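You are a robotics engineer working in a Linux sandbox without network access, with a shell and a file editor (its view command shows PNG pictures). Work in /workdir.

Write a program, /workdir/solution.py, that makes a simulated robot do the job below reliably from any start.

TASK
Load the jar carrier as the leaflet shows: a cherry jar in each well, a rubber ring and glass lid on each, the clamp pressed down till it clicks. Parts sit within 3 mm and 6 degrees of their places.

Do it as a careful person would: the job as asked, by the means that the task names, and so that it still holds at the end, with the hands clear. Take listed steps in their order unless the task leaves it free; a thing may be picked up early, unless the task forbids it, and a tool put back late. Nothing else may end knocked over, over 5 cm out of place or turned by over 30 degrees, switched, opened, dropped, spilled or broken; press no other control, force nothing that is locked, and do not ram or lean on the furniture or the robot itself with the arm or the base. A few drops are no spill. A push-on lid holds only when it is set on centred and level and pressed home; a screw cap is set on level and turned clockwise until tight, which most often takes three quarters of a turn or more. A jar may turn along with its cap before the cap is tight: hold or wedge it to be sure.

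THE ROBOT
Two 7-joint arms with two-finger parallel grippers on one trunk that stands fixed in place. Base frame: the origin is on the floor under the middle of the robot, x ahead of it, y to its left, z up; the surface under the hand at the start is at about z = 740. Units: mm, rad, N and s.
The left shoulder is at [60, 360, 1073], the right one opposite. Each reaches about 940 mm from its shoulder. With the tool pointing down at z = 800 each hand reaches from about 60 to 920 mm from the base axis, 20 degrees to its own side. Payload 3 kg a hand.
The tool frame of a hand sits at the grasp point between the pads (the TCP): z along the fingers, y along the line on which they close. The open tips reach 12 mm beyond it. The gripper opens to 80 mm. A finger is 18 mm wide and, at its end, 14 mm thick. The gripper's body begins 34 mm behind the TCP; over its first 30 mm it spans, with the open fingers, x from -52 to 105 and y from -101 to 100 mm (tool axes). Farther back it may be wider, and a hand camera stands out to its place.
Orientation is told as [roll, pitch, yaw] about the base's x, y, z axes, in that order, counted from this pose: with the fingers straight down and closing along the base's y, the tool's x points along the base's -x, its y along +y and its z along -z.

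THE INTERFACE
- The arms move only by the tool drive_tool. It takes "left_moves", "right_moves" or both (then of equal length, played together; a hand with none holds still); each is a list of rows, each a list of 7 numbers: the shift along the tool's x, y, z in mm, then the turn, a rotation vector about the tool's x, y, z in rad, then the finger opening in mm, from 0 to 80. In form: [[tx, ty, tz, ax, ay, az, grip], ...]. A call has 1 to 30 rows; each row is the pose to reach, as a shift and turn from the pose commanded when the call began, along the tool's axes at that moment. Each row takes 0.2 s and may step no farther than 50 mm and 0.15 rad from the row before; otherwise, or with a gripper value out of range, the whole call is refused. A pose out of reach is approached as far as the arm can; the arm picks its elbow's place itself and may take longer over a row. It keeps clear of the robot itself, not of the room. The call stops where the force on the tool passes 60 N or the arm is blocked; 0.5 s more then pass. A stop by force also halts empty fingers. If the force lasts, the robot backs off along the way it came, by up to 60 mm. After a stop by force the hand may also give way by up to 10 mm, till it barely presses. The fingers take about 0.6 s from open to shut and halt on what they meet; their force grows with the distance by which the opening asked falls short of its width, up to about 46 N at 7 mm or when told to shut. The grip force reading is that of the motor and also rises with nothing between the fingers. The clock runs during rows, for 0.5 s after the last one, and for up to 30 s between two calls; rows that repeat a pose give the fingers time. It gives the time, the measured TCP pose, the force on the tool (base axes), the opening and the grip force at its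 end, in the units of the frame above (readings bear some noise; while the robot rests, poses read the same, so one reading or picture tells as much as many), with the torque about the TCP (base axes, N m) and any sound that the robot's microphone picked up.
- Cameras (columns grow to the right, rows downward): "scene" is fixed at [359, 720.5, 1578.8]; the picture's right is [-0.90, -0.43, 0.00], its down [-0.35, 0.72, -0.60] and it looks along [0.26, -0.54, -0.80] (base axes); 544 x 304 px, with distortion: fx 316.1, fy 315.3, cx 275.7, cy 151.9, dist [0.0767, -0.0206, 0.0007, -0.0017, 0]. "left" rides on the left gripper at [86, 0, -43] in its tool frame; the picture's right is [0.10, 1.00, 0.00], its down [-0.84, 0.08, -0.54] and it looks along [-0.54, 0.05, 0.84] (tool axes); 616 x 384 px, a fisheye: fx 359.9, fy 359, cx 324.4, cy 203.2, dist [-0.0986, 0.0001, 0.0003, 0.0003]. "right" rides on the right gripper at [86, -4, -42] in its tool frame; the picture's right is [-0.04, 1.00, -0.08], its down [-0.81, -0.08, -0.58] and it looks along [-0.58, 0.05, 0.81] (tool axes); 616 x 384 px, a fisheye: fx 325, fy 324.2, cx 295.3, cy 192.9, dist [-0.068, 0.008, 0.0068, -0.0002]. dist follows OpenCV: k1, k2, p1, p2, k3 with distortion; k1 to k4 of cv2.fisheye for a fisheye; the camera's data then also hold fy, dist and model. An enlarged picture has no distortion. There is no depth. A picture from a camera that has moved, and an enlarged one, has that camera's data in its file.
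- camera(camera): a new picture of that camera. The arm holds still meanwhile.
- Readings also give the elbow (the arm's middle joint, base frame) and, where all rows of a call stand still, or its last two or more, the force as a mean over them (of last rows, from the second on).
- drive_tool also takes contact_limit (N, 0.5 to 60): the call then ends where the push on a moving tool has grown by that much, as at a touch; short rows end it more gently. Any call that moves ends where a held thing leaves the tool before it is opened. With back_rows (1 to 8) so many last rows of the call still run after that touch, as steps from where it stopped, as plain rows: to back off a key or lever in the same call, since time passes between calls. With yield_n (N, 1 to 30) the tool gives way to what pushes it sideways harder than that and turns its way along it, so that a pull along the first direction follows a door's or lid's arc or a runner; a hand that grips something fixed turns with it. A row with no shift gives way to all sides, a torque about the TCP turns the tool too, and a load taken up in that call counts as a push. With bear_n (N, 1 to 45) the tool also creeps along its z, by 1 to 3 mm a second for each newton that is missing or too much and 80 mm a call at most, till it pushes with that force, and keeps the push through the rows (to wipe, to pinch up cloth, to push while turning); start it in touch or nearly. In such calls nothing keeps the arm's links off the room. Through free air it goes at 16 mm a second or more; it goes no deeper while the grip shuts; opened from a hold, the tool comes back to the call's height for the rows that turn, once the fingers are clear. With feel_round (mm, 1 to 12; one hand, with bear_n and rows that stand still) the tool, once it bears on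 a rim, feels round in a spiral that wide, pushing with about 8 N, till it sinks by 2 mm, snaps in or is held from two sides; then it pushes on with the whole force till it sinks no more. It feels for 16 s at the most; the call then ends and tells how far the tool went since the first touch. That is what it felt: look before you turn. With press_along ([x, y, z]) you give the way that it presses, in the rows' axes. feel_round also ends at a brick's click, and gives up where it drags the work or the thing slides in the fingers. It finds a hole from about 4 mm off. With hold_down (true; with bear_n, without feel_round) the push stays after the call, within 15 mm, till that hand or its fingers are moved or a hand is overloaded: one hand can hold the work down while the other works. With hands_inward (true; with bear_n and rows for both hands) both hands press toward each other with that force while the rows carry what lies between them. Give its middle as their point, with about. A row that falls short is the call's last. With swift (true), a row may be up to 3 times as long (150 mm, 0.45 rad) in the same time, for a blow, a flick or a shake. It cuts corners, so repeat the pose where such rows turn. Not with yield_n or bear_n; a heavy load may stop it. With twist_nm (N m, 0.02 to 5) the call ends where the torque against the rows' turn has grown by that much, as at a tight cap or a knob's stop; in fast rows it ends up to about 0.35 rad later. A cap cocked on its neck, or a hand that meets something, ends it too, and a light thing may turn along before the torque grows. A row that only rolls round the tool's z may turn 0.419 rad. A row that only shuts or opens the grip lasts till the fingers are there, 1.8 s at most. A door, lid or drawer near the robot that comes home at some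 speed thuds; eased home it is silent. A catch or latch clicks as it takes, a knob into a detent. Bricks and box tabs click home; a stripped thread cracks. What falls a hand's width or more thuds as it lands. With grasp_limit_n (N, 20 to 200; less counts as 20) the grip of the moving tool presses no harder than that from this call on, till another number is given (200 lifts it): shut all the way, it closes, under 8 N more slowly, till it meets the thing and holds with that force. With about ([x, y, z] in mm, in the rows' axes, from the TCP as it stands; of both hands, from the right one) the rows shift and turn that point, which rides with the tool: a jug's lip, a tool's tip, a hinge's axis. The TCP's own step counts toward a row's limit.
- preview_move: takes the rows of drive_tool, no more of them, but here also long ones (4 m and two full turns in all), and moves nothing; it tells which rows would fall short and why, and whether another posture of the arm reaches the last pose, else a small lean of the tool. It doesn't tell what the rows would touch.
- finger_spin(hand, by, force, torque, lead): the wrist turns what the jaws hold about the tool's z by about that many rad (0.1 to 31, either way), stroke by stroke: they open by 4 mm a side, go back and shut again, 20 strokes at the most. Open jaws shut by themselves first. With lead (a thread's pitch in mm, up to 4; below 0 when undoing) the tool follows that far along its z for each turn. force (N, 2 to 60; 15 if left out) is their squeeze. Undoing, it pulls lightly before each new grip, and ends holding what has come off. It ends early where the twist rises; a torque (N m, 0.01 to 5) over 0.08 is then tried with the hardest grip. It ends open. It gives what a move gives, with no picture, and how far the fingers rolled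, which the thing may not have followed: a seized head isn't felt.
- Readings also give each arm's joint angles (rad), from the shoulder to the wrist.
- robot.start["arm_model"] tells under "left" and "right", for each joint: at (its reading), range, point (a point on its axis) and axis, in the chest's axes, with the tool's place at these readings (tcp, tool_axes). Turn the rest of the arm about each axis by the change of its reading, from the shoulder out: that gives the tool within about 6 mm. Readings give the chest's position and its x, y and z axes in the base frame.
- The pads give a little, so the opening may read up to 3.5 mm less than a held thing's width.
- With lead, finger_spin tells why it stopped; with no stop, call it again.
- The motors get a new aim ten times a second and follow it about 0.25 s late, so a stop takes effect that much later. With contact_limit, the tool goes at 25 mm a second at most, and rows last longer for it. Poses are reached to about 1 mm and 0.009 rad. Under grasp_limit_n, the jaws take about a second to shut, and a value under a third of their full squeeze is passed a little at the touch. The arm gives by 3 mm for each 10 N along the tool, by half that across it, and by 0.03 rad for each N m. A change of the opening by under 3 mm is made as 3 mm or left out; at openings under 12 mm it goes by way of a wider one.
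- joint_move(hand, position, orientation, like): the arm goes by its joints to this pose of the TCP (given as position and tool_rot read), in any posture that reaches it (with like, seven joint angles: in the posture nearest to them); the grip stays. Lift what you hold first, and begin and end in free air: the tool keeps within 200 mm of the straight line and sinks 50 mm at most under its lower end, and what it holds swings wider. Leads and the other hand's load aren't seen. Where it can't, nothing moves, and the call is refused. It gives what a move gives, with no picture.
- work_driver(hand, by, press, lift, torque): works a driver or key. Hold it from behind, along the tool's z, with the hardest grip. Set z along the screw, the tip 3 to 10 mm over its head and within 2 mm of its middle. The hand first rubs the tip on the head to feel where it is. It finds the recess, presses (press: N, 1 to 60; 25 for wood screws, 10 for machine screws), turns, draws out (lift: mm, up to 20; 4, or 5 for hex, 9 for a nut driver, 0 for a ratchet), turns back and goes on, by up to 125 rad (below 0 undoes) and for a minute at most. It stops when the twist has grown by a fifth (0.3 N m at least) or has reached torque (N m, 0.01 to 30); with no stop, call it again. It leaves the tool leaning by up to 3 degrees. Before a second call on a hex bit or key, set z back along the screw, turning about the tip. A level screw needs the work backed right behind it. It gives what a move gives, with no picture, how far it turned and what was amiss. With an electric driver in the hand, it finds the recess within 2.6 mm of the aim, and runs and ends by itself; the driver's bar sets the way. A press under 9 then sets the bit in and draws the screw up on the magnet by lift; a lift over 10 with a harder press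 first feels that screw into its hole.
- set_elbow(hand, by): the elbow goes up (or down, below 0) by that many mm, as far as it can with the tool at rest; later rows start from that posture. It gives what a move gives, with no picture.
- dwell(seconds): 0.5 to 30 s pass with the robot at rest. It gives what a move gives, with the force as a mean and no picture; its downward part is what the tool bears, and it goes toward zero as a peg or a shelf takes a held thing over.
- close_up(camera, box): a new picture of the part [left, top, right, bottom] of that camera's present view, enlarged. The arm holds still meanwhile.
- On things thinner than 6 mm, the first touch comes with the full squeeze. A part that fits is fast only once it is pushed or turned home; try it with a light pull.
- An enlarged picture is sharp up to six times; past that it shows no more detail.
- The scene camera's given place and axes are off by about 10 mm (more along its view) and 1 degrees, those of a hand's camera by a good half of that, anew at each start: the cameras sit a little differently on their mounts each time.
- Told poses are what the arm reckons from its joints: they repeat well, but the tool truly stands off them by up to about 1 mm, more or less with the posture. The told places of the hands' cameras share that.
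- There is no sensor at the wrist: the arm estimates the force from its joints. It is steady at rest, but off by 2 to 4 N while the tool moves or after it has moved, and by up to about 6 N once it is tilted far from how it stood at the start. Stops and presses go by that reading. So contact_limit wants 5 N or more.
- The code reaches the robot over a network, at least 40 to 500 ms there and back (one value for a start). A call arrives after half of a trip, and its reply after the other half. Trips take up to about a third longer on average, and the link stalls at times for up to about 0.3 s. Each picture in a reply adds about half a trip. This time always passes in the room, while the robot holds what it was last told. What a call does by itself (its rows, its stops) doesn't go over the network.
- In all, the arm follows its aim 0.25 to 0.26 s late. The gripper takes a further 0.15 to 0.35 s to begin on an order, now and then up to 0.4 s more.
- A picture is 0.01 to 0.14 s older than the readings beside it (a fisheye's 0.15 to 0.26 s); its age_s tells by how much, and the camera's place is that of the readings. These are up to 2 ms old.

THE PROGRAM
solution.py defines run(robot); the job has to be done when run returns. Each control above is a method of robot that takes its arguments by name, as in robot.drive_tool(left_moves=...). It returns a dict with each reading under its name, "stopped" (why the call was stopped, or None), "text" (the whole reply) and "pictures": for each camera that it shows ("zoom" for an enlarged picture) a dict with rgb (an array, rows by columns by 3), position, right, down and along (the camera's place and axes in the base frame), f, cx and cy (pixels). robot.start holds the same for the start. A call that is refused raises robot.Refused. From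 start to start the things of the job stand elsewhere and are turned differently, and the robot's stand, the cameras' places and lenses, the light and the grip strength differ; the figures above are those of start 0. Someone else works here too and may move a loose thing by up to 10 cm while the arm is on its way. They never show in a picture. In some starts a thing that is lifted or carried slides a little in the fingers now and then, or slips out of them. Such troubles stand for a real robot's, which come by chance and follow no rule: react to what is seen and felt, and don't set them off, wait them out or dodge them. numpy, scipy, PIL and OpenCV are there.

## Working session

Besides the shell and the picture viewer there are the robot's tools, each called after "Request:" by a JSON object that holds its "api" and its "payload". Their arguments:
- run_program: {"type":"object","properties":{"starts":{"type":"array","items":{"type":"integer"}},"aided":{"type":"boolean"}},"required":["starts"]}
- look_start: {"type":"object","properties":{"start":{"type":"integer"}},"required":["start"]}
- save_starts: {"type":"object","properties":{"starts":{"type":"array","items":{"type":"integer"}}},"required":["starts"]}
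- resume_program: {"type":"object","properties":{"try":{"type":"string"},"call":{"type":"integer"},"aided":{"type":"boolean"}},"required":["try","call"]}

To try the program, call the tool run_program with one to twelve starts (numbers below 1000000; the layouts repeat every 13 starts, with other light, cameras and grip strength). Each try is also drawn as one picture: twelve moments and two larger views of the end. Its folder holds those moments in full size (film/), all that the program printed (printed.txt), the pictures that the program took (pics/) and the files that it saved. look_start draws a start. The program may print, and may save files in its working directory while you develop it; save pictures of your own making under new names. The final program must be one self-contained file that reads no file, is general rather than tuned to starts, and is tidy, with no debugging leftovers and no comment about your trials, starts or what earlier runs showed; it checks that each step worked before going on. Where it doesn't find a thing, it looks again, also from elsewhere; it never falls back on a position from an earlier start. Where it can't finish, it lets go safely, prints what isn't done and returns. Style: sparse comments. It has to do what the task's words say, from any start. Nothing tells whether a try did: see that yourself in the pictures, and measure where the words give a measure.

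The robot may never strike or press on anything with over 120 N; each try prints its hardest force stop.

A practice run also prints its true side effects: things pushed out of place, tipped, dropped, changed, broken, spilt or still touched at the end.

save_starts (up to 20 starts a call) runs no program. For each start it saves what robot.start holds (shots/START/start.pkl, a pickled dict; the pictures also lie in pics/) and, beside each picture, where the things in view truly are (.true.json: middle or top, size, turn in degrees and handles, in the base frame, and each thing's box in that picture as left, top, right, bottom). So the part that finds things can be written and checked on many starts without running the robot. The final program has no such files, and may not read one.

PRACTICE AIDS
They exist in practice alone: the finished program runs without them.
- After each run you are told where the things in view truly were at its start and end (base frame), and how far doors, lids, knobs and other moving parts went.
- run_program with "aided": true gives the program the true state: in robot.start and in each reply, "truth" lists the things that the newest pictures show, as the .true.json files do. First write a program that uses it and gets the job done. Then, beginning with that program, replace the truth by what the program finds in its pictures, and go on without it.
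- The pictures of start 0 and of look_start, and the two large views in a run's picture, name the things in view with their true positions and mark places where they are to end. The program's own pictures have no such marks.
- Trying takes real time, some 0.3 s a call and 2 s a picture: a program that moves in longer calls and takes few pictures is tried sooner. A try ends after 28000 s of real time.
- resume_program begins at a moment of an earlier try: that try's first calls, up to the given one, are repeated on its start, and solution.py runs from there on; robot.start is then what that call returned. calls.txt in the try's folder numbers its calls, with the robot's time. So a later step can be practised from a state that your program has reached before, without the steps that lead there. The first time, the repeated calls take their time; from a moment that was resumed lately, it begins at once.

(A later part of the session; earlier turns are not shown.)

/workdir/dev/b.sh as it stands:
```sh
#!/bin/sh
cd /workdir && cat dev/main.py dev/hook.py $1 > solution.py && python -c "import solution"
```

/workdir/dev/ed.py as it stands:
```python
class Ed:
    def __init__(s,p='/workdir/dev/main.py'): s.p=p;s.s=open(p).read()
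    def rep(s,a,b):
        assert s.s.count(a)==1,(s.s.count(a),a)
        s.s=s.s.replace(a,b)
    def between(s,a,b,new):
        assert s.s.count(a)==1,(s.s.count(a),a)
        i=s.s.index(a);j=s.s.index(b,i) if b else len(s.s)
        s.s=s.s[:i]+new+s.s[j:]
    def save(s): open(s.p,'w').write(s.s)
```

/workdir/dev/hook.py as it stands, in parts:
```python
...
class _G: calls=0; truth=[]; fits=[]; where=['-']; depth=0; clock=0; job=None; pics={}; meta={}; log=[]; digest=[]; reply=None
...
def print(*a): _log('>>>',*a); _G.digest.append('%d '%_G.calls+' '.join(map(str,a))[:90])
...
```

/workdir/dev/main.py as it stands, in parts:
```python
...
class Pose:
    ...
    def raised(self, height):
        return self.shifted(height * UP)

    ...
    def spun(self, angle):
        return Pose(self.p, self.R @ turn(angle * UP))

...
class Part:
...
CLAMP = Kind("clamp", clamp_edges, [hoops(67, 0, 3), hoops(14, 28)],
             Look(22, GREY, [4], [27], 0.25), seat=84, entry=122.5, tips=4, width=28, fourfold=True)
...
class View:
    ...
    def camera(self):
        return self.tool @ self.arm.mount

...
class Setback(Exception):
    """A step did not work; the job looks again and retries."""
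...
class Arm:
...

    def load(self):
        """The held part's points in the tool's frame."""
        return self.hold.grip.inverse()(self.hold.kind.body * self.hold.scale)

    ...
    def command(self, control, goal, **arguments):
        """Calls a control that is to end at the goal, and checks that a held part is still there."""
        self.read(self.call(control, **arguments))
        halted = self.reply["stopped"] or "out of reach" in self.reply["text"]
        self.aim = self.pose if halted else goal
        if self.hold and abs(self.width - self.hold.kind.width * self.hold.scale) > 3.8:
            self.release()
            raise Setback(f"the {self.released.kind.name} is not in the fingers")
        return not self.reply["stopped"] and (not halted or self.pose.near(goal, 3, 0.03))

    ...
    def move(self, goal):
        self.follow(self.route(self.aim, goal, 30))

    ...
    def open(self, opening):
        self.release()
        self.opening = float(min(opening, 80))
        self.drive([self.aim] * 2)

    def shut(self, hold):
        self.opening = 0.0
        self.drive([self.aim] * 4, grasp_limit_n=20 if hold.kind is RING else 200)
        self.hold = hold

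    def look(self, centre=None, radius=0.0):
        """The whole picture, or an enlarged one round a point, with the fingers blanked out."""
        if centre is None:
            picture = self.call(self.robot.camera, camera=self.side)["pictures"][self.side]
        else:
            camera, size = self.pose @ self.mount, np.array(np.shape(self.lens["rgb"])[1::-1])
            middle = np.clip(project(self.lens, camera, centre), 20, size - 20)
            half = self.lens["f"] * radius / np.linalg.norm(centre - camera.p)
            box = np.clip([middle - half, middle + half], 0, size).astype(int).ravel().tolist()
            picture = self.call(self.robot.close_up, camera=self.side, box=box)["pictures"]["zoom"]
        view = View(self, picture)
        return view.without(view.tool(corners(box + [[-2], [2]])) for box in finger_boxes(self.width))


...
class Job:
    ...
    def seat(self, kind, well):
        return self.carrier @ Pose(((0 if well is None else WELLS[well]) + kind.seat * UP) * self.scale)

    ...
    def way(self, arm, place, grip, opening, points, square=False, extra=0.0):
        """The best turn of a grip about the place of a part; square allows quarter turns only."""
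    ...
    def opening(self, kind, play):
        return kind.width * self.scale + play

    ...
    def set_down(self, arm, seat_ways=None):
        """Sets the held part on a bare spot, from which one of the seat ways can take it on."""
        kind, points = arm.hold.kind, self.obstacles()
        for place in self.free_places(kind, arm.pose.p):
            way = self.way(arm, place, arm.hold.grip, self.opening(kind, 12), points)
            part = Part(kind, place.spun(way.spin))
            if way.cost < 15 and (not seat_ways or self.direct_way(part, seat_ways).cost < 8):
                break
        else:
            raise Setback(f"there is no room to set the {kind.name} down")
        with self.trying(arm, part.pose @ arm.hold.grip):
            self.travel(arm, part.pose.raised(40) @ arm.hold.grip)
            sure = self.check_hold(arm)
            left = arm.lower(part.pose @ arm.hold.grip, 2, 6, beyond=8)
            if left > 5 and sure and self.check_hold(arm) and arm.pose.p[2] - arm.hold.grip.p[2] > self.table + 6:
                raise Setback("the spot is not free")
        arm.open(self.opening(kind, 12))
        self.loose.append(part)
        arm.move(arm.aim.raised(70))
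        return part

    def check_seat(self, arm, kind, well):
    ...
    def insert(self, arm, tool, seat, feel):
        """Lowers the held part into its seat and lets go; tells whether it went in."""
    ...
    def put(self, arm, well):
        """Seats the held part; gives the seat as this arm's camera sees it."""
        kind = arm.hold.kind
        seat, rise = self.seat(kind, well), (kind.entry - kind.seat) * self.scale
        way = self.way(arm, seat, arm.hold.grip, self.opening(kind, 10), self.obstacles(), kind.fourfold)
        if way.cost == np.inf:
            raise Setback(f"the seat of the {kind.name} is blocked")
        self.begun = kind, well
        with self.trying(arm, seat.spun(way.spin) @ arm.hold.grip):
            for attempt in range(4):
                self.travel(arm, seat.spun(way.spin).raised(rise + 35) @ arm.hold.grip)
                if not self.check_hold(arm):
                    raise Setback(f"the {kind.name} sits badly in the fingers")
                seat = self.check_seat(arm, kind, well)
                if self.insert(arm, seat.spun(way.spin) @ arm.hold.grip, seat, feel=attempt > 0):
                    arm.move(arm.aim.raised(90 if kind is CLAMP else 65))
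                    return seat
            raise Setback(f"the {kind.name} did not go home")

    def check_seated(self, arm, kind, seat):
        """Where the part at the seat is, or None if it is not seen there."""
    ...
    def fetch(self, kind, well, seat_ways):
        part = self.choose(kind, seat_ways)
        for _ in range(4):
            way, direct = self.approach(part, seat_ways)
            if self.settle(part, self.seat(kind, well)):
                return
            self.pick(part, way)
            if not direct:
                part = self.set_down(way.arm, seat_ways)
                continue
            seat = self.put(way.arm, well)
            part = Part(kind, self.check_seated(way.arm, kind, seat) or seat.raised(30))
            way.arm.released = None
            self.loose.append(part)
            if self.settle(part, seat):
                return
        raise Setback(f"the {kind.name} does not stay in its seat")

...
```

Request:
{"api": "resume_program", "payload": {"try": "031_start4009", "call": 221, "aided": true}}

```text
start 4009: the program ran to its end; ended at 517 s after 13 calls; force stops 0; side effects: none; picture: runs/033_start4009/film.png
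truly, at the start (base frame, mm): jar carrier middle [582.0, 362.0, 810.0], turned -99.0 degrees; cherry jar middle [408.0, 399.0, 783.0], turned -3.0 degrees; rubber ring middle [347.0, 42.0, 746.0], turned 42.0 degrees; glass lid middle [391.0, 252.0, 752.0], turned 117.0 degrees; cherry jar middle [295.0, 561.0, 783.0], turned 158.0 degrees; rubber ring middle [480.0, -204.0, 747.0], turned -49.0 degrees; glass lid middle [462.0, -78.0, 752.0], turned -90.0 degrees; cherry jar middle [424.0, 510.0, 783.0], turned -33.0 degrees; rubber ring middle [577.0, 24.0, 747.0], turned 66.0 degrees; glass lid middle [554.0, -102.0, 752.0], turned -45.0 degrees; cherry jar middle [363.0, 661.0, 783.0], turned -67.0 degrees; rubber ring middle [764.0, 124.0, 747.0], turned 102.0 degrees; glass lid middle [688.0, 23.0, 752.0], turned 98.0 degrees; lid clamp middle [534.0, 697.0, 760.0], turned 89.0 degrees; leaflet middle [849.0, 425.0, 880.0], turned -81.0 degrees; ring stand middle [534.0, 166.0, 757.0], turned -72.0 degrees
truly, at the end (base frame, mm): jar carrier middle [582.0, 362.0, 810.0], turned -99.0 degrees; cherry jar middle [635.0, 400.0, 788.0], turned 34.0 degrees; rubber ring middle [543.0, 415.0, 818.0], turned 124.0 degrees; glass lid middle [635.0, 400.0, 827.0], turned 66.0 degrees; cherry jar middle [543.0, 414.0, 788.0], turned -131.0 degrees; rubber ring middle [529.0, 322.0, 818.0], turned -86.0 degrees; glass lid middle [462.0, -78.0, 752.0], turned -90.0 degrees; cherry jar middle [621.0, 309.0, 788.0], turned -11.0 degrees; rubber ring middle [620.0, 309.0, 818.0], turned 29.0 degrees; glass lid middle [554.0, -102.0, 752.0], turned -45.0 degrees; cherry jar middle [529.0, 322.0, 788.0], turned -1.0 degrees; rubber ring middle [635.0, 399.0, 818.0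], turned 140.0 degrees; glass lid middle [688.0, 23.0, 752.0], turned 98.0 degrees; lid clamp middle [534.0, 697.0, 760.0], turned 89.0 degrees; leaflet middle [849.0, 425.0, 880.0], turned -81.0 degrees; ring stand middle [531.0, 172.0, 757.0], turned -71.0 degrees
shut ([635.6, 399.6, 898.1], 58.0, [-0.4, -0.2, -1.4]) [('jar', [635.0, 401.0, 788.0], 0), ('lid', [636.0, 400.0, 891.0], 1)]
down ([635.1, 399.2, 835.0], 58.0, [-0.2, -0.5, -1.1]) [('jar', [635.0, 400.0, 788.0], 0), ('lid', [635.0, 400.0, 827.0], 1)]
open 68 ([634.4, 399.8, 834.8], 68.0, [-0.1, -0.3, -2.0]) [('jar', [635.0, 400.0, 788.0], 0), ('lid', [635.0, 400.0, 827.0], 0)]
open 74 ([634.4, 399.4, 834.9], 74.0, [-0.2, -0.4, -1.9]) [('jar', [635.0, 400.0, 788.0], 0), ('lid', [635.0, 400.0, 827.0], 0)]
open 80 ([634.4, 399.4, 834.9], 80.0, [-0.2, -0.4, -2.0]) [('jar', [635.0, 400.0, 788.0], 0), ('lid', [635.0, 400.0, 827.0], 0)]
up ([635.4, 399.6, 899.1], 80.0, [-0.4, -0.4, -0.2]) [('jar', [635.0, 400.0, 788.0], 0), ('lid', [635.0, 400.0, 827.0], 0)]
```

```bash
cd /workdir; cat > solution.py <<'E'
def run(robot):
    def go(rows, **k):
        r = robot.drive_tool(left_moves=rows, **k)
        return r["left_position"], r["left_grip_width"], r["left_wrist_force"]
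    def see(tag, *a):
        r = robot.camera(camera="left")
        print(tag, *a, [(t["name"][-3:], t["centre"], t.get("tilt")) for t in r["truth"] if t["name"] in ("glass lid", "cherry jar") and abs(t["centre"][0] - 635) + abs(t["centre"][1] - 400) < 60])
    see("shut", go([[0, 0, 0, 0, 0, 0, 0]] * 4, grasp_limit_n=200))
    go([[0, 0, z, 0, 0, 0, 0] for z in (25, 50, 50)])
    see("down", go([[0, 0, 1.3 * i, 0, 0, 0, 0] for i in range(1, 17)], contact_limit=7))
    see("open 68", go([[0, 0, 0, 0, 0, 0, 68]] * 2))
    see("up", go([[0, 0, -z, 0, 0, 0, 68] for z in (22, 44, 65, 65)]))
E
```

```text
(no output)
```

Request:
{"api": "resume_program", "payload": {"try": "031_start4009", "call": 221, "aided": true}}

```text
start 4009: the program ran to its end; ended at 512 s after 9 calls; force stops 0; side effects: none; picture: runs/034_start4009/film.png
truly, at the start (base frame, mm): jar carrier middle [582.0, 362.0, 810.0], turned -99.0 degrees; cherry jar middle [408.0, 399.0, 783.0], turned -3.0 degrees; rubber ring middle [347.0, 42.0, 746.0], turned 42.0 degrees; glass lid middle [391.0, 252.0, 752.0], turned 117.0 degrees; cherry jar middle [295.0, 561.0, 783.0], turned 158.0 degrees; rubber ring middle [480.0, -204.0, 747.0], turned -49.0 degrees; glass lid middle [462.0, -78.0, 752.0], turned -90.0 degrees; cherry jar middle [424.0, 510.0, 783.0], turned -33.0 degrees; rubber ring middle [577.0, 24.0, 747.0], turned 66.0 degrees; glass lid middle [554.0, -102.0, 752.0], turned -45.0 degrees; cherry jar middle [363.0, 661.0, 783.0], turned -67.0 degrees; rubber ring middle [764.0, 124.0, 747.0], turned 102.0 degrees; glass lid middle [688.0, 23.0, 752.0], turned 98.0 degrees; lid clamp middle [534.0, 697.0, 760.0], turned 89.0 degrees; leaflet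 middle [849.0, 425.0, 880.0], turned -81.0 degrees; ring stand middle [534.0, 166.0, 757.0], turned -72.0 degrees
truly, at the end (base frame, mm): jar carrier middle [582.0, 362.0, 810.0], turned -99.0 degrees; cherry jar middle [636.0, 401.0, 788.0], turned 33.0 degrees; rubber ring middle [543.0, 415.0, 818.0], turned 124.0 degrees; glass lid middle [635.0, 401.0, 827.0], turned 65.0 degrees; cherry jar middle [543.0, 414.0, 788.0], turned -131.0 degrees; rubber ring middle [529.0, 322.0, 818.0], turned -86.0 degrees; glass lid middle [462.0, -78.0, 752.0], turned -90.0 degrees; cherry jar middle [621.0, 309.0, 788.0], turned -11.0 degrees; rubber ring middle [620.0, 309.0, 818.0], turned 29.0 degrees; glass lid middle [554.0, -102.0, 752.0], turned -45.0 degrees; cherry jar middle [529.0, 322.0, 788.0], turned -1.0 degrees; rubber ring middle [636.0, 400.0, 818.0], turned 139.0 degrees; glass lid middle [688.0, 23.0, 752.0], turned 98.0 degrees; lid clamp middle [534.0, 697.0, 760.0], turned 89.0 degrees; leaflet middle [849.0, 425.0, 880.0], turned -81.0 degrees; ring stand middle [531.0, 172.0, 757.0], turned -71.0 degrees
shut ([635.3, 399.6, 898.0], 57.6, [-0.2, -0.5, -1.5]) [('jar', [635.0, 401.0, 788.0], 0), ('lid', [636.0, 400.0, 890.0], 1)]
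down ([634.4, 399.6, 834.7], 57.6, [1.0, 0.2, -0.2]) [('jar', [636.0, 401.0, 788.0], 0), ('lid', [635.0, 400.0, 827.0], 1)]
open 68 ([634.4, 399.6, 834.7], 67.6, [0.7, 0.2, -0.8]) [('jar', [636.0, 401.0, 788.0], 0), ('lid', [635.0, 401.0, 827.0], 0)]
up ([635.3, 399.2, 899.8], 67.6, [-0.3, -0.4, -0.8]) [('jar', [636.0, 401.0, 788.0], 0), ('lid', [635.0, 401.0, 827.0], 0)]
```

```bash
cd /workdir/dev; python - <<'E'
from ed import Ed
e=Ed()
e.rep('''        if self.hold and abs(self.width - self.hold.kind.width * self.hold.scale) > 3.8:
''','''        if self.hold and not self.gripping():
''')
e.rep('''    def load(self):
        """The held part's points''','''    def gripping(self):
        return abs(self.width - self.hold.kind.width * self.hold.scale) < 3.8

    def load(self):
        """The held part's points''')
e.rep('''    def look(self, centre=None''','''    def regain(self, hold):
        """Shuts the fingers after letting go; tells whether the part clung to one and is held again."""
        self.shut(hold)
        if not self.gripping():
            self.hold = None
        return self.hold is not None

    def look(self, centre=None''')
e.rep('''        arm.open(self.opening(kind, 12))
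        self.loose.append(part)
        arm.move(arm.aim.raised(70))
        return part
''','''        hold = arm.hold
        arm.open(self.opening(kind, 12))
        arm.move(arm.aim.raised(70))
        if arm.regain(hold):
            raise Setback(f"the {kind.name} clings to a finger")
        self.loose.append(part)
        return part
''')
e.rep('''"""Seats the held part; gives the seat as this arm's camera sees it."""''','''"""Seats the held part; gives the part and its seat as this arm's camera sees them."""''')
e.rep('''                seat = self.check_seat(arm, kind, well)
                if self.insert(arm, seat.spun(way.spin) @ arm.hold.grip, seat, feel=attempt > 0):
                    arm.move(arm.aim.raised(90 if kind is CLAMP else 65))
                    return seat
''','''                seat, hold = self.check_seat(arm, kind, well), arm.hold
                if self.insert(arm, seat.spun(way.spin) @ hold.grip, seat, feel=attempt > 0):
                    arm.move(arm.aim.raised(90 if kind is CLAMP else 65))
                    pose = self.check_seated(arm, kind, seat)
                    if pose or not arm.regain(hold):
                        return Part(kind, pose or seat.raised(30)), seat
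''')
e.rep('''            seat = self.put(way.arm, well)
            part = Part(kind, self.check_seated(way.arm, kind, seat) or seat.raised(30))
''','''            part, seat = self.put(way.arm, well)
''')
e.save()
E
python -c "import main"; awk 'length>120' main.py; cd ..; sed -n 58,101p runs/031_start4009/log.txt | grep -v "fit\|-> w" | cut -c1-150
cat > dev/f5.py <<'E'

# ---- fault: the fingers do not let go at the first release of each kind, and at the first set-down ----
_n5=set()
_open=Arm.open
def _o(s,opening):
    key=s.hold and (s.hold.kind.name if _G.where[-1]=='put' else '',_G.where[-1])
    if key and key not in _n5 and key[0]!='clamp':
        _n5.add(key);print('F:cling',*key);opening=0
    return _open(s,opening)
Arm.open=_o
_rg=Arm.regain
def _r(s,h):
    r=_rg(s,h);print('regain',r);return r
Arm.regain=_r
E
sh dev/b.sh dev/f5.py
```

```text
   lower 124 left -0.2 xy [ 0.7 -0.2] z 66.4 F [-1.0, -0.8, -4.9] stopped in row 20 
[127 294s] load ring 0
[130 300s] pick ring[762. 123. 745.] left cost 2 lean 0
   lower 132 left -0.2 xy [ 0.4 -0.4] z 11.8 F [0.4, -1.1, -0.7] stopped in row 14 
[135 313s] put left 0
   lower 140 left -1.2 xy [ 0.7 -0.1] z 93.1 F [-0.3, 0.1, -0.3] stopped in row 12 
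[145 330s] load ring 3
[148 338s] pick ring[575.  23. 745.] left cost 0 lean 0
   lower 150 left -0.0 xy [ 0.1 -0.1] z 12.0 F [0.1, -0.2, -0.7] stopped in row 11 
[153 350s] put left 3
   lower 158 left -0.9 xy [0.2 0.2] z 93.4 F [0.5, 0.7, -0.6] stopped in row 11 
[163 366s] load ring 1
   elbow 166 left [-0.017, 0.318, 0.744] [0.169, 0.271, 0.576]
   ! 166 None ['left hand out of reach, approached as far as the arm can: row 1']
[167 375s] pick ring[346.  42. 745.] left cost 0 lean 0
   lower 169 left 0.3 xy [-0.2  0.6] z 12.3 F [-0.4, -1.7, -1.0] stopped in row 13 
[172 387s] put left 1
   lower 177 left -0.9 xy [-0.1  0.4] z 93.3 F [-0.4, -0.7, -0.2] stopped in row 12 
[182 405s] load ring 2
[188 421s] pick ring[ 478. -203.  745.] right cost 12 lean 0
   lower 190 left 0.1 xy [-0.1 -0.3] z 12.1 F [-2.0, -0.9, -0.5] stopped in row 12 
[193 433s] put right 2
   lower 198 left -0.6 xy [0.3 0.8] z 92.7 F [-2.0, 1.9, -0.1] stopped in row 11 
```

Request:
{"api": "run_program", "payload": {"starts": [4009]}}

```text
start 4009: the program ran to its end; ended at 804 s after 360 calls; force stops 0; side effects: none; picture: runs/035_start4009/film.png
truly, at the start (base frame, mm): jar carrier middle [582.0, 362.0, 810.0], turned -99.0 degrees; cherry jar middle [408.0, 399.0, 783.0], turned -3.0 degrees; rubber ring middle [347.0, 42.0, 746.0], turned 42.0 degrees; glass lid middle [391.0, 252.0, 752.0], turned 117.0 degrees; cherry jar middle [295.0, 561.0, 783.0], turned 158.0 degrees; rubber ring middle [480.0, -204.0, 747.0], turned -49.0 degrees; glass lid middle [462.0, -78.0, 752.0], turned -90.0 degrees; cherry jar middle [424.0, 510.0, 783.0], turned -33.0 degrees; rubber ring middle [577.0, 24.0, 747.0], turned 66.0 degrees; glass lid middle [554.0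, -102.0, 752.0], turned -45.0 degrees; cherry jar middle [363.0, 661.0, 783.0], turned -67.0 degrees; rubber ring middle [764.0, 124.0, 747.0], turned 102.0 degrees; glass lid middle [688.0, 23.0, 752.0], turned 98.0 degrees; lid clamp middle [534.0, 697.0, 760.0], turned 89.0 degrees; leaflet middle [849.0, 425.0, 880.0], turned -81.0 degrees; ring stand middle [534.0, 166.0, 757.0], turned -72.0 degrees
truly, at the end (base frame, mm): jar carrier middle [582.0, 362.0, 810.0], turned -99.0 degrees; cherry jar middle [636.0, 400.0, 788.0], turned 34.0 degrees; rubber ring middle [544.0, 415.0, 818.0], turned 123.0 degrees; glass lid middle [637.0, 400.0, 827.0], turned 68.0 degrees; cherry jar middle [543.0, 414.0, 788.0], turned -136.0 degrees; rubber ring middle [530.0, 324.0, 818.0], turned -88.0 degrees; glass lid middle [543.0, 415.0, 827.0], turned -45.0 degrees; cherry jar middle [622.0, 309.0, 788.0], turned -15.0 degrees; rubber ring middle [622.0, 309.0, 818.0], turned 28.0 degrees; glass lid middle [529.0, 324.0, 827.0], turned 4.0 degrees; cherry jar middle [529.0, 323.0, 788.0], turned -1.0 degrees; rubber ring middle [637.0, 400.0, 818.0], turned 138.0 degrees; glass lid middle [622.0, 310.0, 827.0], turned 59.0 degrees; lid clamp middle [582.0, 362.0, 850.0], turned 81.0 degrees
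79 F:cling jar put; 83 regain True; 150 F:cling ring put; 155 regain True; 238 F:cling lid put; 242 regain True; 258 Setback: the lid is not in the fingers; 356 The carrier is loaded and the clamp has clicked.
```

```bash
cd /workdir; cp dev/main.py dev/main_v5.py; cp dev/main.py solution.py; python -c "import solution"; grep -n "open(\"\|open('\|pickle\|truth\|imwrite\|imread" solution.py; wc -l solution.py
```

```text
1242 solution.py
```

Request:
{"api": "run_program", "payload": {"starts": [5005,5006,5007,5008,5009,5010,5011,5013,5014,5015,5016,5017]}}

```text
start 5005: the program ran to its end; ended at 1550 s after 684 calls; force stops 0; side effects: none; picture: runs/036_start5005/film.png
truly, at the start (base frame, mm): jar carrier middle [717.0, 199.0, 800.0], turned -82.0 degrees; cherry jar middle [516.0, 208.0, 775.0], turned -97.0 degrees; rubber ring middle [497.0, -17.0, 746.0], turned -39.0 degrees; glass lid middle [758.0, -131.0, 746.0], turned -152.0 degrees; cherry jar middle [557.0, 378.0, 775.0], turned 20.0 degrees; rubber ring middle [867.0, 145.0, 741.0], turned 7.0 degrees; glass lid middle [603.0, -104.0, 746.0], turned 91.0 degrees; cherry jar middle [663.0, 451.0, 775.0], turned -78.0 degrees; rubber ring middle [531.0, -204.0, 741.0], turned 127.0 degrees; glass lid middle [841.0, 70.0, 746.0], turned 96.0 degrees; cherry jar middle [630.0, 551.0, 775.0], turned -97.0 degrees; rubber ring middle [692.0, -260.0, 741.0], turned 86.0 degrees; glass lid middle [789.0, -250.0, 746.0], turned 124.0 degrees; lid clamp middle [902.0, 448.0, 753.0], turned 75.0 degrees; ring stand middle [665.0, 4.0, 751.0], turned -91.0 degrees
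truly, at the end (base frame, mm): jar carrier middle [718.0, 199.0, 800.0], turned -82.0 degrees; cherry jar middle [767.0, 162.0, 780.0], turned -119.0 degrees; rubber ring middle [755.0, 248.0, 807.0], turned 179.0 degrees; glass lid middle [758.0, -131.0, 746.0], turned -152.0 degrees; cherry jar middle [756.0, 248.0, 780.0], turned -88.0 degrees; rubber ring middle [768.0, 162.0, 807.0], turned 136.0 degrees; glass lid middle [554.0, 240.0, 746.0], turned 128.0 degrees; cherry jar middle [680.0, 150.0, 780.0], turned -145.0 degrees; rubber ring middle [680.0, 149.0, 807.0], turned 130.0 degrees; glass lid middle [768.0, 161.0, 815.0], turned -167.0 degrees; cherry jar middle [670.0, 236.0, 780.0], turned -30.0 degrees; rubber ring middle [670.0, 236.0, 807.0], turned 75.0 degrees; glass lid middle [789.0, -250.0, 746.0], turned 124.0 degrees; lid clamp middle [902.0, 448.0, 753.0], turned 75.0 degrees
Setback: the jar is not in the fingers
Setback: the ring is not in the fingers
Setback: the lid is not where it was
Setback: the lid did not go home
Setback: the lid is not in the fingers
Setback: the lid did not go home
Setback: the lid did not go home
Setback: the lid did not go home
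Stopped after too many setbacks. Not loaded: 4 x lid, 1 x clamp.

start 5006: the program ran to its end; ended at 809 s after 394 calls; force stops 0; side effects: none; picture: runs/036_start5006/film.png
truly, at the start (base frame, mm): jar carrier middle [513.0, 199.0, 804.0], turned -69.0 degrees; cherry jar middle [359.0, 371.0, 778.0], turned 95.0 degrees; rubber ring middle [362.0, -38.0, 742.0], turned -117.0 degrees; glass lid middle [349.0, 177.0, 748.0], turned -72.0 degrees; cherry jar middle [316.0, 470.0, 778.0], turned 139.0 degrees; rubber ring middle [442.0, -109.0, 742.0], turned 60.0 degrees; glass lid middle [561.0, -206.0, 748.0], turned 16.0 degrees; cherry jar middle [687.0, 276.0, 778.0], turned -162.0 degrees; rubber ring middle [751.0, -20.0, 742.0], turned -157.0 degrees; glass lid middle [730.0, -129.0, 748.0], turned -97.0 degrees; cherry jar middle [551.0, 407.0, 778.0], turned -86.0 degrees; rubber ring middle [911.0, -178.0, 742.0], turned -48.0 degrees; glass lid middle [527.0, -117.0, 748.0], turned 68.0 degrees; lid clamp middle [545.0, 551.0, 755.0], turned -88.0 degrees; ring stand middle [531.0, 13.0, 751.0], turned -80.0 degrees; leaflet middle [833.0, 324.0, 870.0], turned -81.0 degrees
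truly, at the end (base frame, mm): jar carrier middle [465.0, 268.0, 804.0], turned -69.0 degrees; cherry jar middle [523.0, 242.0, 783.0], turned 101.0 degrees; rubber ring middle [523.0, 242.0, 812.0], turned -170.0 degrees; glass lid middle [523.0, 243.0, 821.0], turned -65.0 degrees; cherry jar middle [406.0, 293.0, 783.0], turned -50.0 degrees; rubber ring middle [492.0, 326.0, 812.0], turned 141.0 degrees; glass lid middle [406.0, 293.0, 821.0], turned 38.0 degrees; cherry jar middle [438.0, 208.0, 783.0], turned -20.0 degrees; rubber ring middle [439.0, 209.0, 812.0], turned -91.0 degrees; glass lid middle [439.0, 209.0, 821.0], turned -90.0 degrees; cherry jar middle [492.0, 326.0, 783.0], turned 176.0 degrees; rubber ring middle [406.0, 293.0, 812.0], turned -91.0 degrees; glass lid middle [492.0, 326.0, 821.0], turned 90.0 degrees; lid clamp middle [465.0, 268.0, 843.0], turned -159.0 degrees
Setback: the seat of the jar is not where it was
The carrier is loaded and the clamp has clicked.

start 5007: the program ran to its end; ended at 816 s after 371 calls; force stops 0; side effects: none; picture: runs/036_start5007/film.png
truly, at the start (base frame, mm): jar carrier middle [575.0, 301.0, 794.0], turned -87.0 degrees; cherry jar middle [339.0, 418.0, 768.0], turned -157.0 degrees; rubber ring middle [543.0, -166.0, 735.0], turned 180.0 degrees; glass lid middle [405.0, 193.0, 740.0], turned -90.0 degrees; cherry jar middle [368.0, 628.0, 768.0], turned -18.0 degrees; rubber ring middle [735.0, -123.0, 735.0], turned -13.0 degrees; glass lid middle [507.0, -104.0, 740.0], turned -170.0 degrees; cherry jar middle [421.0, 474.0, 768.0], turned -52.0 degrees; rubber ring middle [636.0, -183.0, 735.0], turned -131.0 degrees; glass lid middle [660.0, 19.0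, 740.0], turned 64.0 degrees; cherry jar middle [364.0, 320.0, 768.0], turned 96.0 degrees; rubber ring middle [860.0, -29.0, 735.0], turned -24.0 degrees; glass lid middle [501.0, -15.0, 740.0], turned 19.0 degrees; lid clamp middle [558.0, 540.0, 747.0], turned -78.0 degrees; ring stand middle [527.0, 103.0, 744.0], turned -71.0 degrees; leaflet middle [862.0, 306.0, 856.0], turned -85.0 degrees
truly, at the end (base frame, mm): jar carrier middle [575.0, 301.0, 794.0], turned -87.0 degrees; cherry jar middle [534.0, 256.0, 773.0], turned 9.0 degrees; rubber ring middle [533.0, 256.0, 801.0], turned -179.0 degrees; glass lid middle [621.0, 259.0, 809.0], turned -73.0 degrees; cherry jar middle [529.0, 342.0, 773.0], turned 30.0 degrees; rubber ring middle [616.0, 345.0, 801.0], turned -10.0 degrees; glass lid middle [529.0, 342.0, 809.0], turned -107.0 degrees; cherry jar middle [616.0, 346.0, 773.0], turned -49.0 degrees; rubber ring middle [529.0, 343.0, 801.0], turned -175.0 degrees; glass lid middle [616.0, 345.0, 809.0], turned 81.0 degrees; cherry jar middle [620.0, 259.0, 773.0], turned 175.0 degrees; rubber ring middle [621.0, 259.0, 801.0], turned -133.0 degrees; glass lid middle [534.0, 255.0, 809.0], turned 97.0 degrees; lid clamp middle [575.0, 301.0, 831.0], turned -87.0 degrees
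Setback: the jar is not where it was
The carrier is loaded and the clamp has clicked.

start 5008: the program ran to its end; ended at 737 s after 361 calls; force stops 0; side effects: none; picture: runs/036_start5008/film.png
truly, at the start (base frame, mm): jar carrier middle [622.0, 296.0, 793.0], turned 1.0 degrees; cherry jar middle [433.0, 382.0, 767.0], turned -132.0 degrees; rubber ring middle [415.0, 301.0, 732.0], turned -146.0 degrees; glass lid middle [458.0, -17.0, 737.0], turned -6.0 degrees; cherry jar middle [470.0, 518.0, 767.0], turned -109.0 degrees; rubber ring middle [767.0, -5.0, 732.0], turned -26.0 degrees; glass lid middle [386.0, 13.0, 737.0], turned 13.0 degrees; cherry jar middle [429.0, 681.0, 767.0], turned 25.0 degrees; rubber ring middle [505.0, -186.0, 732.0], turned 78.0 degrees; glass lid middle [542.0, 1.0, 737.0], turned -145.0 degrees; cherry jar middle [524.0, 704.0, 767.0], turned -164.0 degrees; rubber ring middle [402.0, 205.0, 732.0], turned 146.0 degrees; glass lid middle [623.0, -58.0, 737.0], turned 135.0 degrees; lid clamp middle [696.0, 575.0, 745.0], turned 106.0 degrees; leaflet middle [883.0, 310.0, 864.0], turned -87.0 degrees; ring stand middle [554.0, 115.0, 741.0], turned 97.0 degrees
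truly, at the end (base frame, mm): jar carrier middle [622.0, 296.0, 793.0], turned 1.0 degrees; cherry jar middle [668.0, 253.0, 772.0], turned -71.0 degrees; rubber ring middle [668.0, 253.0, 800.0], turned 169.0 degrees; glass lid middle [578.0, 251.0, 809.0], turned 10.0 degrees; cherry jar middle [667.0, 341.0, 772.0], turned -122.0 degrees; rubber ring middle [578.0, 251.0, 800.0], turned -23.0 degrees; glass lid middle [577.0, 340.0, 809.0], turned -1.0 degrees; cherry jar middle [577.0, 340.0, 772.0], turned -34.0 degrees; rubber ring middle [577.0, 340.0, 800.0], turned 63.0 degrees; glass lid middle [669.0, 253.0, 809.0], turned -99.0 degrees; cherry jar middle [578.0, 251.0, 772.0], turned -43.0 degrees; rubber ring middle [666.0, 342.0, 800.0], turned 108.0 degrees; glass lid middle [666.0, 342.0, 809.0], turned 136.0 degrees; lid clamp middle [622.0, 296.0, 831.0], turned 1.0 degrees
Setback: the clamp is not in the fingers
The carrier is loaded and the clamp has clicked.

start 5009: the program ran to its end; ended at 818 s after 351 calls; force stops 1, the hardest at 60 N; side effects: none; picture: runs/036_start5009/film.png
truly, at the start (base frame, mm): jar carrier middle [516.0, 239.0, 803.0], turned -83.0 degrees; cherry jar middle [322.0, 365.0, 778.0], turned 159.0 degrees; rubber ring middle [548.0, -60.0, 743.0], turned -13.0 degrees; glass lid middle [389.0, 111.0, 749.0], turned 60.0 degrees; cherry jar middle [388.0, 441.0, 778.0], turned 7.0 degrees; rubber ring middle [860.0, -23.0, 743.0], turned 64.0 degrees; glass lid middle [544.0, -166.0, 749.0], turned -144.0 degrees; cherry jar middle [322.0, 577.0, 778.0], turned -4.0 degrees; rubber ring middle [669.0, -104.0, 743.0], turned 138.0 degrees; glass lid middle [454.0, -42.0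, 749.0], turned 157.0 degrees; cherry jar middle [657.0, 438.0, 778.0], turned -21.0 degrees; rubber ring middle [330.0, 220.0, 743.0], turned 68.0 degrees; glass lid middle [715.0, 82.0, 749.0], turned -162.0 degrees; lid clamp middle [481.0, 581.0, 756.0], turned 172.0 degrees; ring stand middle [519.0, 53.0, 752.0], turned 101.0 degrees
truly, at the end (base frame, mm): jar carrier middle [517.0, 239.0, 803.0], turned -83.0 degrees; cherry jar middle [565.0, 201.0, 783.0], turned 166.0 degrees; rubber ring middle [555.0, 287.0, 810.0], turned -66.0 degrees; glass lid middle [565.0, 200.0, 819.0], turned 67.0 degrees; cherry jar middle [555.0, 288.0, 783.0], turned -90.0 degrees; rubber ring middle [468.0, 277.0, 810.0], turned 8.0 degrees; glass lid middle [468.0, 277.0, 819.0], turned -136.0 degrees; cherry jar middle [468.0, 277.0, 783.0], turned -86.0 degrees; rubber ring middle [478.0, 191.0, 810.0], turned 145.0 degrees; glass lid middle [478.0, 190.0, 819.0], turned 150.0 degrees; cherry jar middle [478.0, 191.0, 783.0], turned 107.0 degrees; rubber ring middle [565.0, 200.0, 810.0], turned 72.0 degrees; glass lid middle [555.0, 287.0, 819.0], turned -170.0 degrees; lid clamp middle [517.0, 239.0, 841.0], turned 98.0 degrees
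The carrier is loaded and the clamp has clicked.

start 5010: the program ran to its end; ended at 723 s after 312 calls; force stops 0; side effects: none; picture: runs/036_start5010/film.png
truly, at the start (base frame, mm): jar carrier middle [582.0, 362.0, 810.0], turned -99.0 degrees; cherry jar middle [408.0, 399.0, 783.0], turned -3.0 degrees; rubber ring middle [347.0, 42.0, 746.0], turned 42.0 degrees; glass lid middle [391.0, 252.0, 752.0], turned 117.0 degrees; cherry jar middle [295.0, 561.0, 783.0], turned 158.0 degrees; rubber ring middle [480.0, -204.0, 746.0], turned -49.0 degrees; glass lid middle [462.0, -78.0, 752.0], turned -90.0 degrees; cherry jar middle [424.0, 510.0, 783.0], turned -33.0 degrees; rubber ring middle [577.0, 24.0, 746.0], turned 66.0 degrees; glass lid middle [554.0, -102.0, 752.0], turned -45.0 degrees; cherry jar middle [363.0, 661.0, 783.0], turned -67.0 degrees; rubber ring middle [764.0, 124.0, 746.0], turned 102.0 degrees; glass lid middle [688.0, 23.0, 752.0], turned 98.0 degrees; lid clamp middle [534.0, 697.0, 760.0], turned 89.0 degrees; ring stand middle [534.0, 166.0, 757.0], turned -72.0 degrees; leaflet middle [849.0, 425.0, 880.0], turned -81.0 degrees
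truly, at the end (base frame, mm): jar carrier middle [582.0, 362.0, 810.0], turned -99.0 degrees; cherry jar middle [636.0, 401.0, 788.0], turned 32.0 degrees; rubber ring middle [545.0, 415.0, 818.0], turned -27.0 degrees; glass lid middle [636.0, 402.0, 827.0], turned 139.0 degrees; cherry jar middle [544.0, 415.0, 788.0], turned -133.0 degrees; rubber ring middle [529.0, 322.0, 818.0], turned -59.0 degrees; glass lid middle [544.0, 414.0, 827.0], turned -43.0 degrees; cherry jar middle [622.0, 309.0, 788.0], turned -11.0 degrees; rubber ring middle [622.0, 309.0, 818.0], turned 44.0 degrees; glass lid middle [530.0, 322.0, 827.0], turned -54.0 degrees; cherry jar middle [529.0, 322.0, 788.0], turned -1.0 degrees; rubber ring middle [636.0, 401.0, 818.0], turned 108.0 degrees; glass lid middle [622.0, 310.0, 827.0], turned 59.0 degrees; lid clamp middle [582.0, 362.0, 850.0], turned 81.0 degrees
The carrier is loaded and the clamp has clicked.

start 5011: the program ran to its end; ended at 632 s after 324 calls; force stops 0; side effects: none; picture: runs/036_start5011/film.png
truly, at the start (base frame, mm): jar carrier middle [499.0, 311.0, 805.0], turned -94.0 degrees; cherry jar middle [439.0, 473.0, 779.0], turned -155.0 degrees; rubber ring middle [390.0, -10.0, 744.0], turned -179.0 degrees; glass lid middle [340.0, 242.0, 750.0], turned -23.0 degrees; cherry jar middle [287.0, 572.0, 779.0], turned 30.0 degrees; rubber ring middle [694.0, 160.0, 744.0], turned -149.0 degrees; glass lid middle [450.0, -144.0, 750.0], turned 105.0 degrees; cherry jar middle [374.0, 580.0, 779.0], turned 101.0 degrees; rubber ring middle [761.0, 92.0, 744.0], turned 88.0 degrees; glass lid middle [506.0, 1.0, 750.0], turned -139.0 degrees; cherry jar middle [323.0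, 351.0, 779.0], turned 82.0 degrees; rubber ring middle [650.0, 433.0, 744.0], turned -148.0 degrees; glass lid middle [615.0, 0.0, 750.0], turned -58.0 degrees; lid clamp middle [603.0, 575.0, 757.0], turned -68.0 degrees; ring stand middle [506.0, 112.0, 753.0], turned -74.0 degrees; leaflet middle [838.0, 363.0, 867.0], turned -78.0 degrees
truly, at the end (base frame, mm): jar carrier middle [499.0, 311.0, 805.0], turned -94.0 degrees; cherry jar middle [548.0, 354.0, 784.0], turned -129.0 degrees; rubber ring middle [458.0, 359.0, 813.0], turned -93.0 degrees; glass lid middle [548.0, 353.0, 821.0], turned -27.0 degrees; cherry jar middle [451.0, 270.0, 784.0], turned 86.0 degrees; rubber ring middle [542.0, 262.0, 813.0], turned 176.0 degrees; glass lid middle [451.0, 269.0, 821.0], turned 115.0 degrees; cherry jar middle [458.0, 360.0, 784.0], turned -158.0 degrees; rubber ring middle [451.0, 270.0, 813.0], turned 85.0 degrees; glass lid middle [541.0, 262.0, 821.0], turned -174.0 degrees; cherry jar middle [541.0, 263.0, 784.0], turned 3.0 degrees; rubber ring middle [548.0, 354.0, 813.0], turned -139.0 degrees; glass lid middle [458.0, 359.0, 821.0], turned 13.0 degrees; lid clamp middle [499.0, 311.0, 844.0], turned -94.0 degrees
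The carrier is loaded and the clamp has clicked.

start 5013: the program ran to its end; ended at 682 s after 331 calls; force stops 0; side effects: none; picture: runs/036_start5013/film.png
truly, at the start (base frame, mm): jar carrier middle [532.0, 331.0, 792.0], turned -78.0 degrees; cherry jar middle [451.0, 765.0, 768.0], turned 62.0 degrees; rubber ring middle [573.0, 76.0, 736.0], turned -147.0 degrees; glass lid middle [448.0, 27.0, 741.0], turned -92.0 degrees; cherry jar middle [354.0, 325.0, 768.0], turned -151.0 degrees; rubber ring middle [720.0, 294.0, 736.0], turned 101.0 degrees; glass lid middle [468.0, -80.0, 741.0], turned 169.0 degrees; cherry jar middle [442.0, 595.0, 768.0], turned -101.0 degrees; rubber ring middle [625.0, -68.0, 736.0], turned -27.0 degrees; glass lid middle [676.0, -1.0, 741.0], turned 6.0 degrees; cherry jar middle [401.0, 504.0, 768.0], turned 77.0 degrees; rubber ring middle [861.0, 37.0, 736.0], turned 24.0 degrees; glass lid middle [657.0, 75.0, 741.0], turned 134.0 degrees; lid clamp middle [638.0, 549.0, 747.0], turned -41.0 degrees; ring stand middle [517.0, 171.0, 746.0], turned -82.0 degrees
truly, at the end (base frame, mm): jar carrier middle [532.0, 331.0, 792.0], turned -78.0 degrees; cherry jar middle [484.0, 362.0, 773.0], turned 60.0 degrees; rubber ring middle [564.0, 380.0, 799.0], turned 150.0 degrees; glass lid middle [564.0, 380.0, 806.0], turned -79.0 degrees; cherry jar middle [581.0, 299.0, 773.0], turned -169.0 degrees; rubber ring middle [582.0, 299.0, 799.0], turned 70.0 degrees; glass lid middle [484.0, 362.0, 806.0], turned 167.0 degrees; cherry jar middle [501.0, 282.0, 773.0], turned -13.0 degrees; rubber ring middle [501.0, 283.0, 799.0], turned 1.0 degrees; glass lid middle [501.0, 283.0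, 806.0], turned 19.0 degrees; cherry jar middle [564.0, 380.0, 773.0], turned 134.0 degrees; rubber ring middle [484.0, 362.0, 799.0], turned 120.0 degrees; glass lid middle [582.0, 299.0, 806.0], turned 117.0 degrees; lid clamp middle [532.0, 331.0, 827.0], turned -77.0 degrees
The carrier is loaded and the clamp has clicked.

start 5014: the program ran to its end; ended at 712 s after 353 calls; force stops 0; side effects: none; picture: runs/036_start5014/film.png
truly, at the start (base frame, mm): jar carrier middle [741.0, 218.0, 803.0], turned -88.0 degrees; cherry jar middle [502.0, 355.0, 777.0], turned -80.0 degrees; rubber ring middle [504.0, 248.0, 743.0], turned 36.0 degrees; glass lid middle [575.0, -96.0, 748.0], turned -59.0 degrees; cherry jar middle [460.0, 527.0, 777.0], turned -77.0 degrees; rubber ring middle [517.0, 165.0, 743.0], turned -152.0 degrees; glass lid middle [544.0, -167.0, 748.0], turned -168.0 degrees; cherry jar middle [573.0, 440.0, 777.0], turned -20.0 degrees; rubber ring middle [849.0, -212.0, 743.0], turned 18.0 degrees; glass lid middle [683.0, -274.0, 748.0], turned -86.0 degrees; cherry jar middle [634.0, 601.0, 777.0], turned -106.0 degrees; rubber ring middle [859.0, 10.0, 743.0], turned -174.0 degrees; glass lid middle [687.0, -99.0, 748.0], turned -96.0 degrees; lid clamp middle [755.0, 476.0, 755.0], turned -77.0 degrees; ring stand middle [655.0, 3.0, 752.0], turned -88.0 degrees
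truly, at the end (base frame, mm): jar carrier middle [741.0, 218.0, 803.0], turned -88.0 degrees; cherry jar middle [788.0, 175.0, 782.0], turned -97.0 degrees; rubber ring middle [699.0, 173.0, 810.0], turned 49.0 degrees; glass lid middle [785.0, 264.0, 819.0], turned 3.0 degrees; cherry jar middle [695.0, 261.0, 782.0], turned -165.0 degrees; rubber ring middle [788.0, 176.0, 810.0], turned -165.0 degrees; glass lid middle [700.0, 172.0, 819.0], turned -60.0 degrees; cherry jar middle [784.0, 265.0, 782.0], turned 27.0 degrees; rubber ring middle [696.0, 262.0, 810.0], turned -13.0 degrees; glass lid middle [696.0, 262.0, 819.0], turned -84.0 degrees; cherry jar middle [699.0, 173.0, 782.0], turned 17.0 degrees; rubber ring middle [784.0, 265.0, 810.0], turned -97.0 degrees; glass lid middle [789.0, 176.0, 819.0], turned -109.0 degrees; lid clamp middle [741.0, 218.0, 841.0], turned -88.0 degrees
The carrier is loaded and the clamp has clicked.

start 5015: the program ran to its end; ended at 733 s after 352 calls; force stops 0; side effects: none; picture: runs/036_start5015/film.png
truly, at the start (base frame, mm): jar carrier middle [750.0, 64.0, 808.0], turned -19.0 degrees; cherry jar middle [809.0, 411.0, 783.0], turned -154.0 degrees; rubber ring middle [499.0, -152.0, 749.0], turned 55.0 degrees; glass lid middle [564.0, -196.0, 754.0], turned 157.0 degrees; cherry jar middle [569.0, 189.0, 783.0], turned -13.0 degrees; rubber ring middle [600.0, -405.0, 749.0], turned 44.0 degrees; glass lid middle [449.0, -251.0, 754.0], turned -15.0 degrees; cherry jar middle [558.0, 105.0, 783.0], turned -129.0 degrees; rubber ring middle [734.0, -430.0, 749.0], turned -63.0 degrees; glass lid middle [555.0, 34.0, 754.0], turned -126.0 degrees; cherry jar middle [712.0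, 220.0, 783.0], turned -23.0 degrees; rubber ring middle [831.0, -354.0, 749.0], turned -108.0 degrees; glass lid middle [848.0, -175.0, 754.0], turned -3.0 degrees; lid clamp middle [813.0, 264.0, 761.0], turned -102.0 degrees; ring stand middle [605.0, -77.0, 758.0], turned -100.0 degrees
truly, at the end (base frame, mm): jar carrier middle [750.0, 64.0, 808.0], turned -19.0 degrees; cherry jar middle [695.0, 38.0, 788.0], turned -128.0 degrees; rubber ring middle [807.0, 93.0, 815.0], turned 129.0 degrees; glass lid middle [722.0, 121.0, 824.0], turned 168.0 degrees; cherry jar middle [723.0, 120.0, 788.0], turned -63.0 degrees; rubber ring middle [722.0, 120.0, 815.0], turned -157.0 degrees; glass lid middle [695.0, 38.0, 824.0], turned 26.0 degrees; cherry jar middle [777.0, 9.0, 788.0], turned -118.0 degrees; rubber ring middle [695.0, 37.0, 815.0], turned -67.0 degrees; glass lid middle [806.0, 93.0, 824.0], turned -175.0 degrees; cherry jar middle [806.0, 92.0, 788.0], turned -11.0 degrees; rubber ring middle [777.0, 9.0, 815.0], turned -157.0 degrees; glass lid middle [777.0, 9.0, 824.0], turned -7.0 degrees; lid clamp middle [750.0, 64.0, 845.0], turned -109.0 degrees
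Setback: the jar is not where it was
The carrier is loaded and the clamp has clicked.

start 5016: the program ran to its end; ended at 854 s after 415 calls; force stops 0; side effects: none; picture: runs/036_start5016/film.png
truly, at the start (base frame, mm): jar carrier middle [668.0, 145.0, 812.0], turned -77.0 degrees; cherry jar middle [462.0, 360.0, 786.0], turned -145.0 degrees; rubber ring middle [678.0, -269.0, 751.0], turned 142.0 degrees; glass lid middle [502.0, 105.0, 757.0], turned -51.0 degrees; cherry jar middle [463.0, 246.0, 786.0], turned -40.0 degrees; rubber ring middle [667.0, -143.0, 751.0], turned -116.0 degrees; glass lid middle [433.0, -178.0, 757.0], turned -80.0 degrees; cherry jar middle [577.0, 324.0, 786.0], turned 75.0 degrees; rubber ring middle [846.0, -130.0, 751.0], turned 114.0 degrees; glass lid middle [549.0, -160.0, 757.0], turned -39.0 degrees; cherry jar middle [505.0, 481.0, 786.0], turned 51.0 degrees; rubber ring middle [829.0, -219.0, 751.0], turned 167.0 degrees; glass lid middle [499.0, -341.0, 757.0], turned 134.0 degrees; lid clamp middle [674.0, 490.0, 764.0], turned 23.0 degrees; ring stand middle [520.0, -22.0, 760.0], turned -101.0 degrees; leaflet middle [940.0, 163.0, 893.0], turned -91.0 degrees
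truly, at the end (base frame, mm): jar carrier middle [668.0, 145.0, 812.0], turned -77.0 degrees; cherry jar middle [635.0, 90.0, 791.0], turned -27.0 degrees; rubber ring middle [614.0, 177.0, 819.0], turned -20.0 degrees; glass lid middle [723.0, 111.0, 828.0], turned -23.0 degrees; cherry jar middle [701.0, 198.0, 791.0], turned -130.0 degrees; rubber ring middle [723.0, 112.0, 819.0], turned -45.0 degrees; glass lid middle [635.0, 90.0, 828.0], turned -81.0 degrees; cherry jar middle [723.0, 112.0, 791.0], turned 74.0 degrees; rubber ring middle [702.0, 198.0, 819.0], turned 132.0 degrees; glass lid middle [701.0, 198.0, 828.0], turned -101.0 degrees; cherry jar middle [614.0, 178.0, 791.0], turned -11.0 degrees; rubber ring middle [635.0, 90.0, 819.0], turned -135.0 degrees; glass lid middle [615.0, 177.0, 828.0], turned 132.0 degrees; lid clamp middle [668.0, 145.0, 850.0], turned 14.0 degrees
Setback: the lid clings to a finger
Setback: the lid is not in the fingers
The carrier is loaded and the clamp has clicked.

start 5017: the program ran to its end; ended at 585 s after 293 calls; force stops 0; side effects: none; picture: runs/036_start5017/film.png
truly, at the start (base frame, mm): jar carrier middle [513.0, 396.0, 799.0], turned -64.0 degrees; cherry jar middle [403.0, 555.0, 772.0], turned -83.0 degrees; rubber ring middle [400.0, 116.0, 736.0], turned 13.0 degrees; glass lid middle [769.0, 164.0, 742.0], turned 92.0 degrees; cherry jar middle [393.0, 750.0, 772.0], turned 81.0 degrees; rubber ring middle [652.0, -44.0, 736.0], turned 66.0 degrees; glass lid middle [555.0, -83.0, 742.0], turned 147.0 degrees; cherry jar middle [328.0, 503.0, 772.0], turned -69.0 degrees; rubber ring middle [390.0, 252.0, 736.0], turned 82.0 degrees; glass lid middle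 [601.0, 58.0, 742.0], turned 18.0 degrees; cherry jar middle [366.0, 351.0, 772.0], turned -63.0 degrees; rubber ring middle [551.0, 553.0, 736.0], turned 66.0 degrees; glass lid middle [491.0, 45.0, 742.0], turned 95.0 degrees; lid clamp middle [546.0, 713.0, 749.0], turned 76.0 degrees; ring stand middle [555.0, 203.0, 745.0], turned -77.0 degrees; leaflet middle [839.0, 553.0, 865.0], turned -67.0 degrees
truly, at the end (base frame, mm): jar carrier middle [513.0, 396.0, 799.0], turned -64.0 degrees; cherry jar middle [535.0, 458.0, 778.0], turned -42.0 degrees; rubber ring middle [491.0, 334.0, 807.0], turned 101.0 degrees; glass lid middle [574.0, 376.0, 816.0], turned 133.0 degrees; cherry jar middle [450.0, 417.0, 777.0], turned 14.0 degrees; rubber ring middle [450.0, 418.0, 807.0], turned 152.0 degrees; glass lid middle [450.0, 418.0, 816.0], turned 140.0 degrees; cherry jar middle [491.0, 334.0, 777.0], turned 47.0 degrees; rubber ring middle [534.0, 458.0, 807.0], turned 95.0 degrees; glass lid middle [535.0, 459.0, 816.0], turned 15.0 degrees; cherry jar middle [574.0, 376.0, 777.0], turned -67.0 degrees; rubber ring middle [574.0, 375.0, 807.0], turned 78.0 degrees; glass lid middle [491.0, 334.0, 816.0], turned 106.0 degrees; lid clamp middle [513.0, 396.0, 838.0], turned 116.0 degrees
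The carrier is loaded and the clamp has clicked.
```

```bash
cd /workdir; ls runs/036_start5005/pics | grep png | sed 's/.png//;s/_zoom//;s/_right/R/;s/_left/L/' | tr '\n' ' ' | cut -c330-640
```

```text
04 311 321 328 335 346 353 354 362 368 374 381 385 393 394 399 403 406 413 419R 421R 423R 425R 429L 431L 433L 435L 439 442 449 450 455 456 463 464 470 471 478 487 492R 494R 496R 498R 503L 505L 507L 509L 512 515 529 534R 536R 538R 541R 545L 547L 549L 551L 555 558 565 566 571 572 578 579 586 587 593 603 608R 610
```

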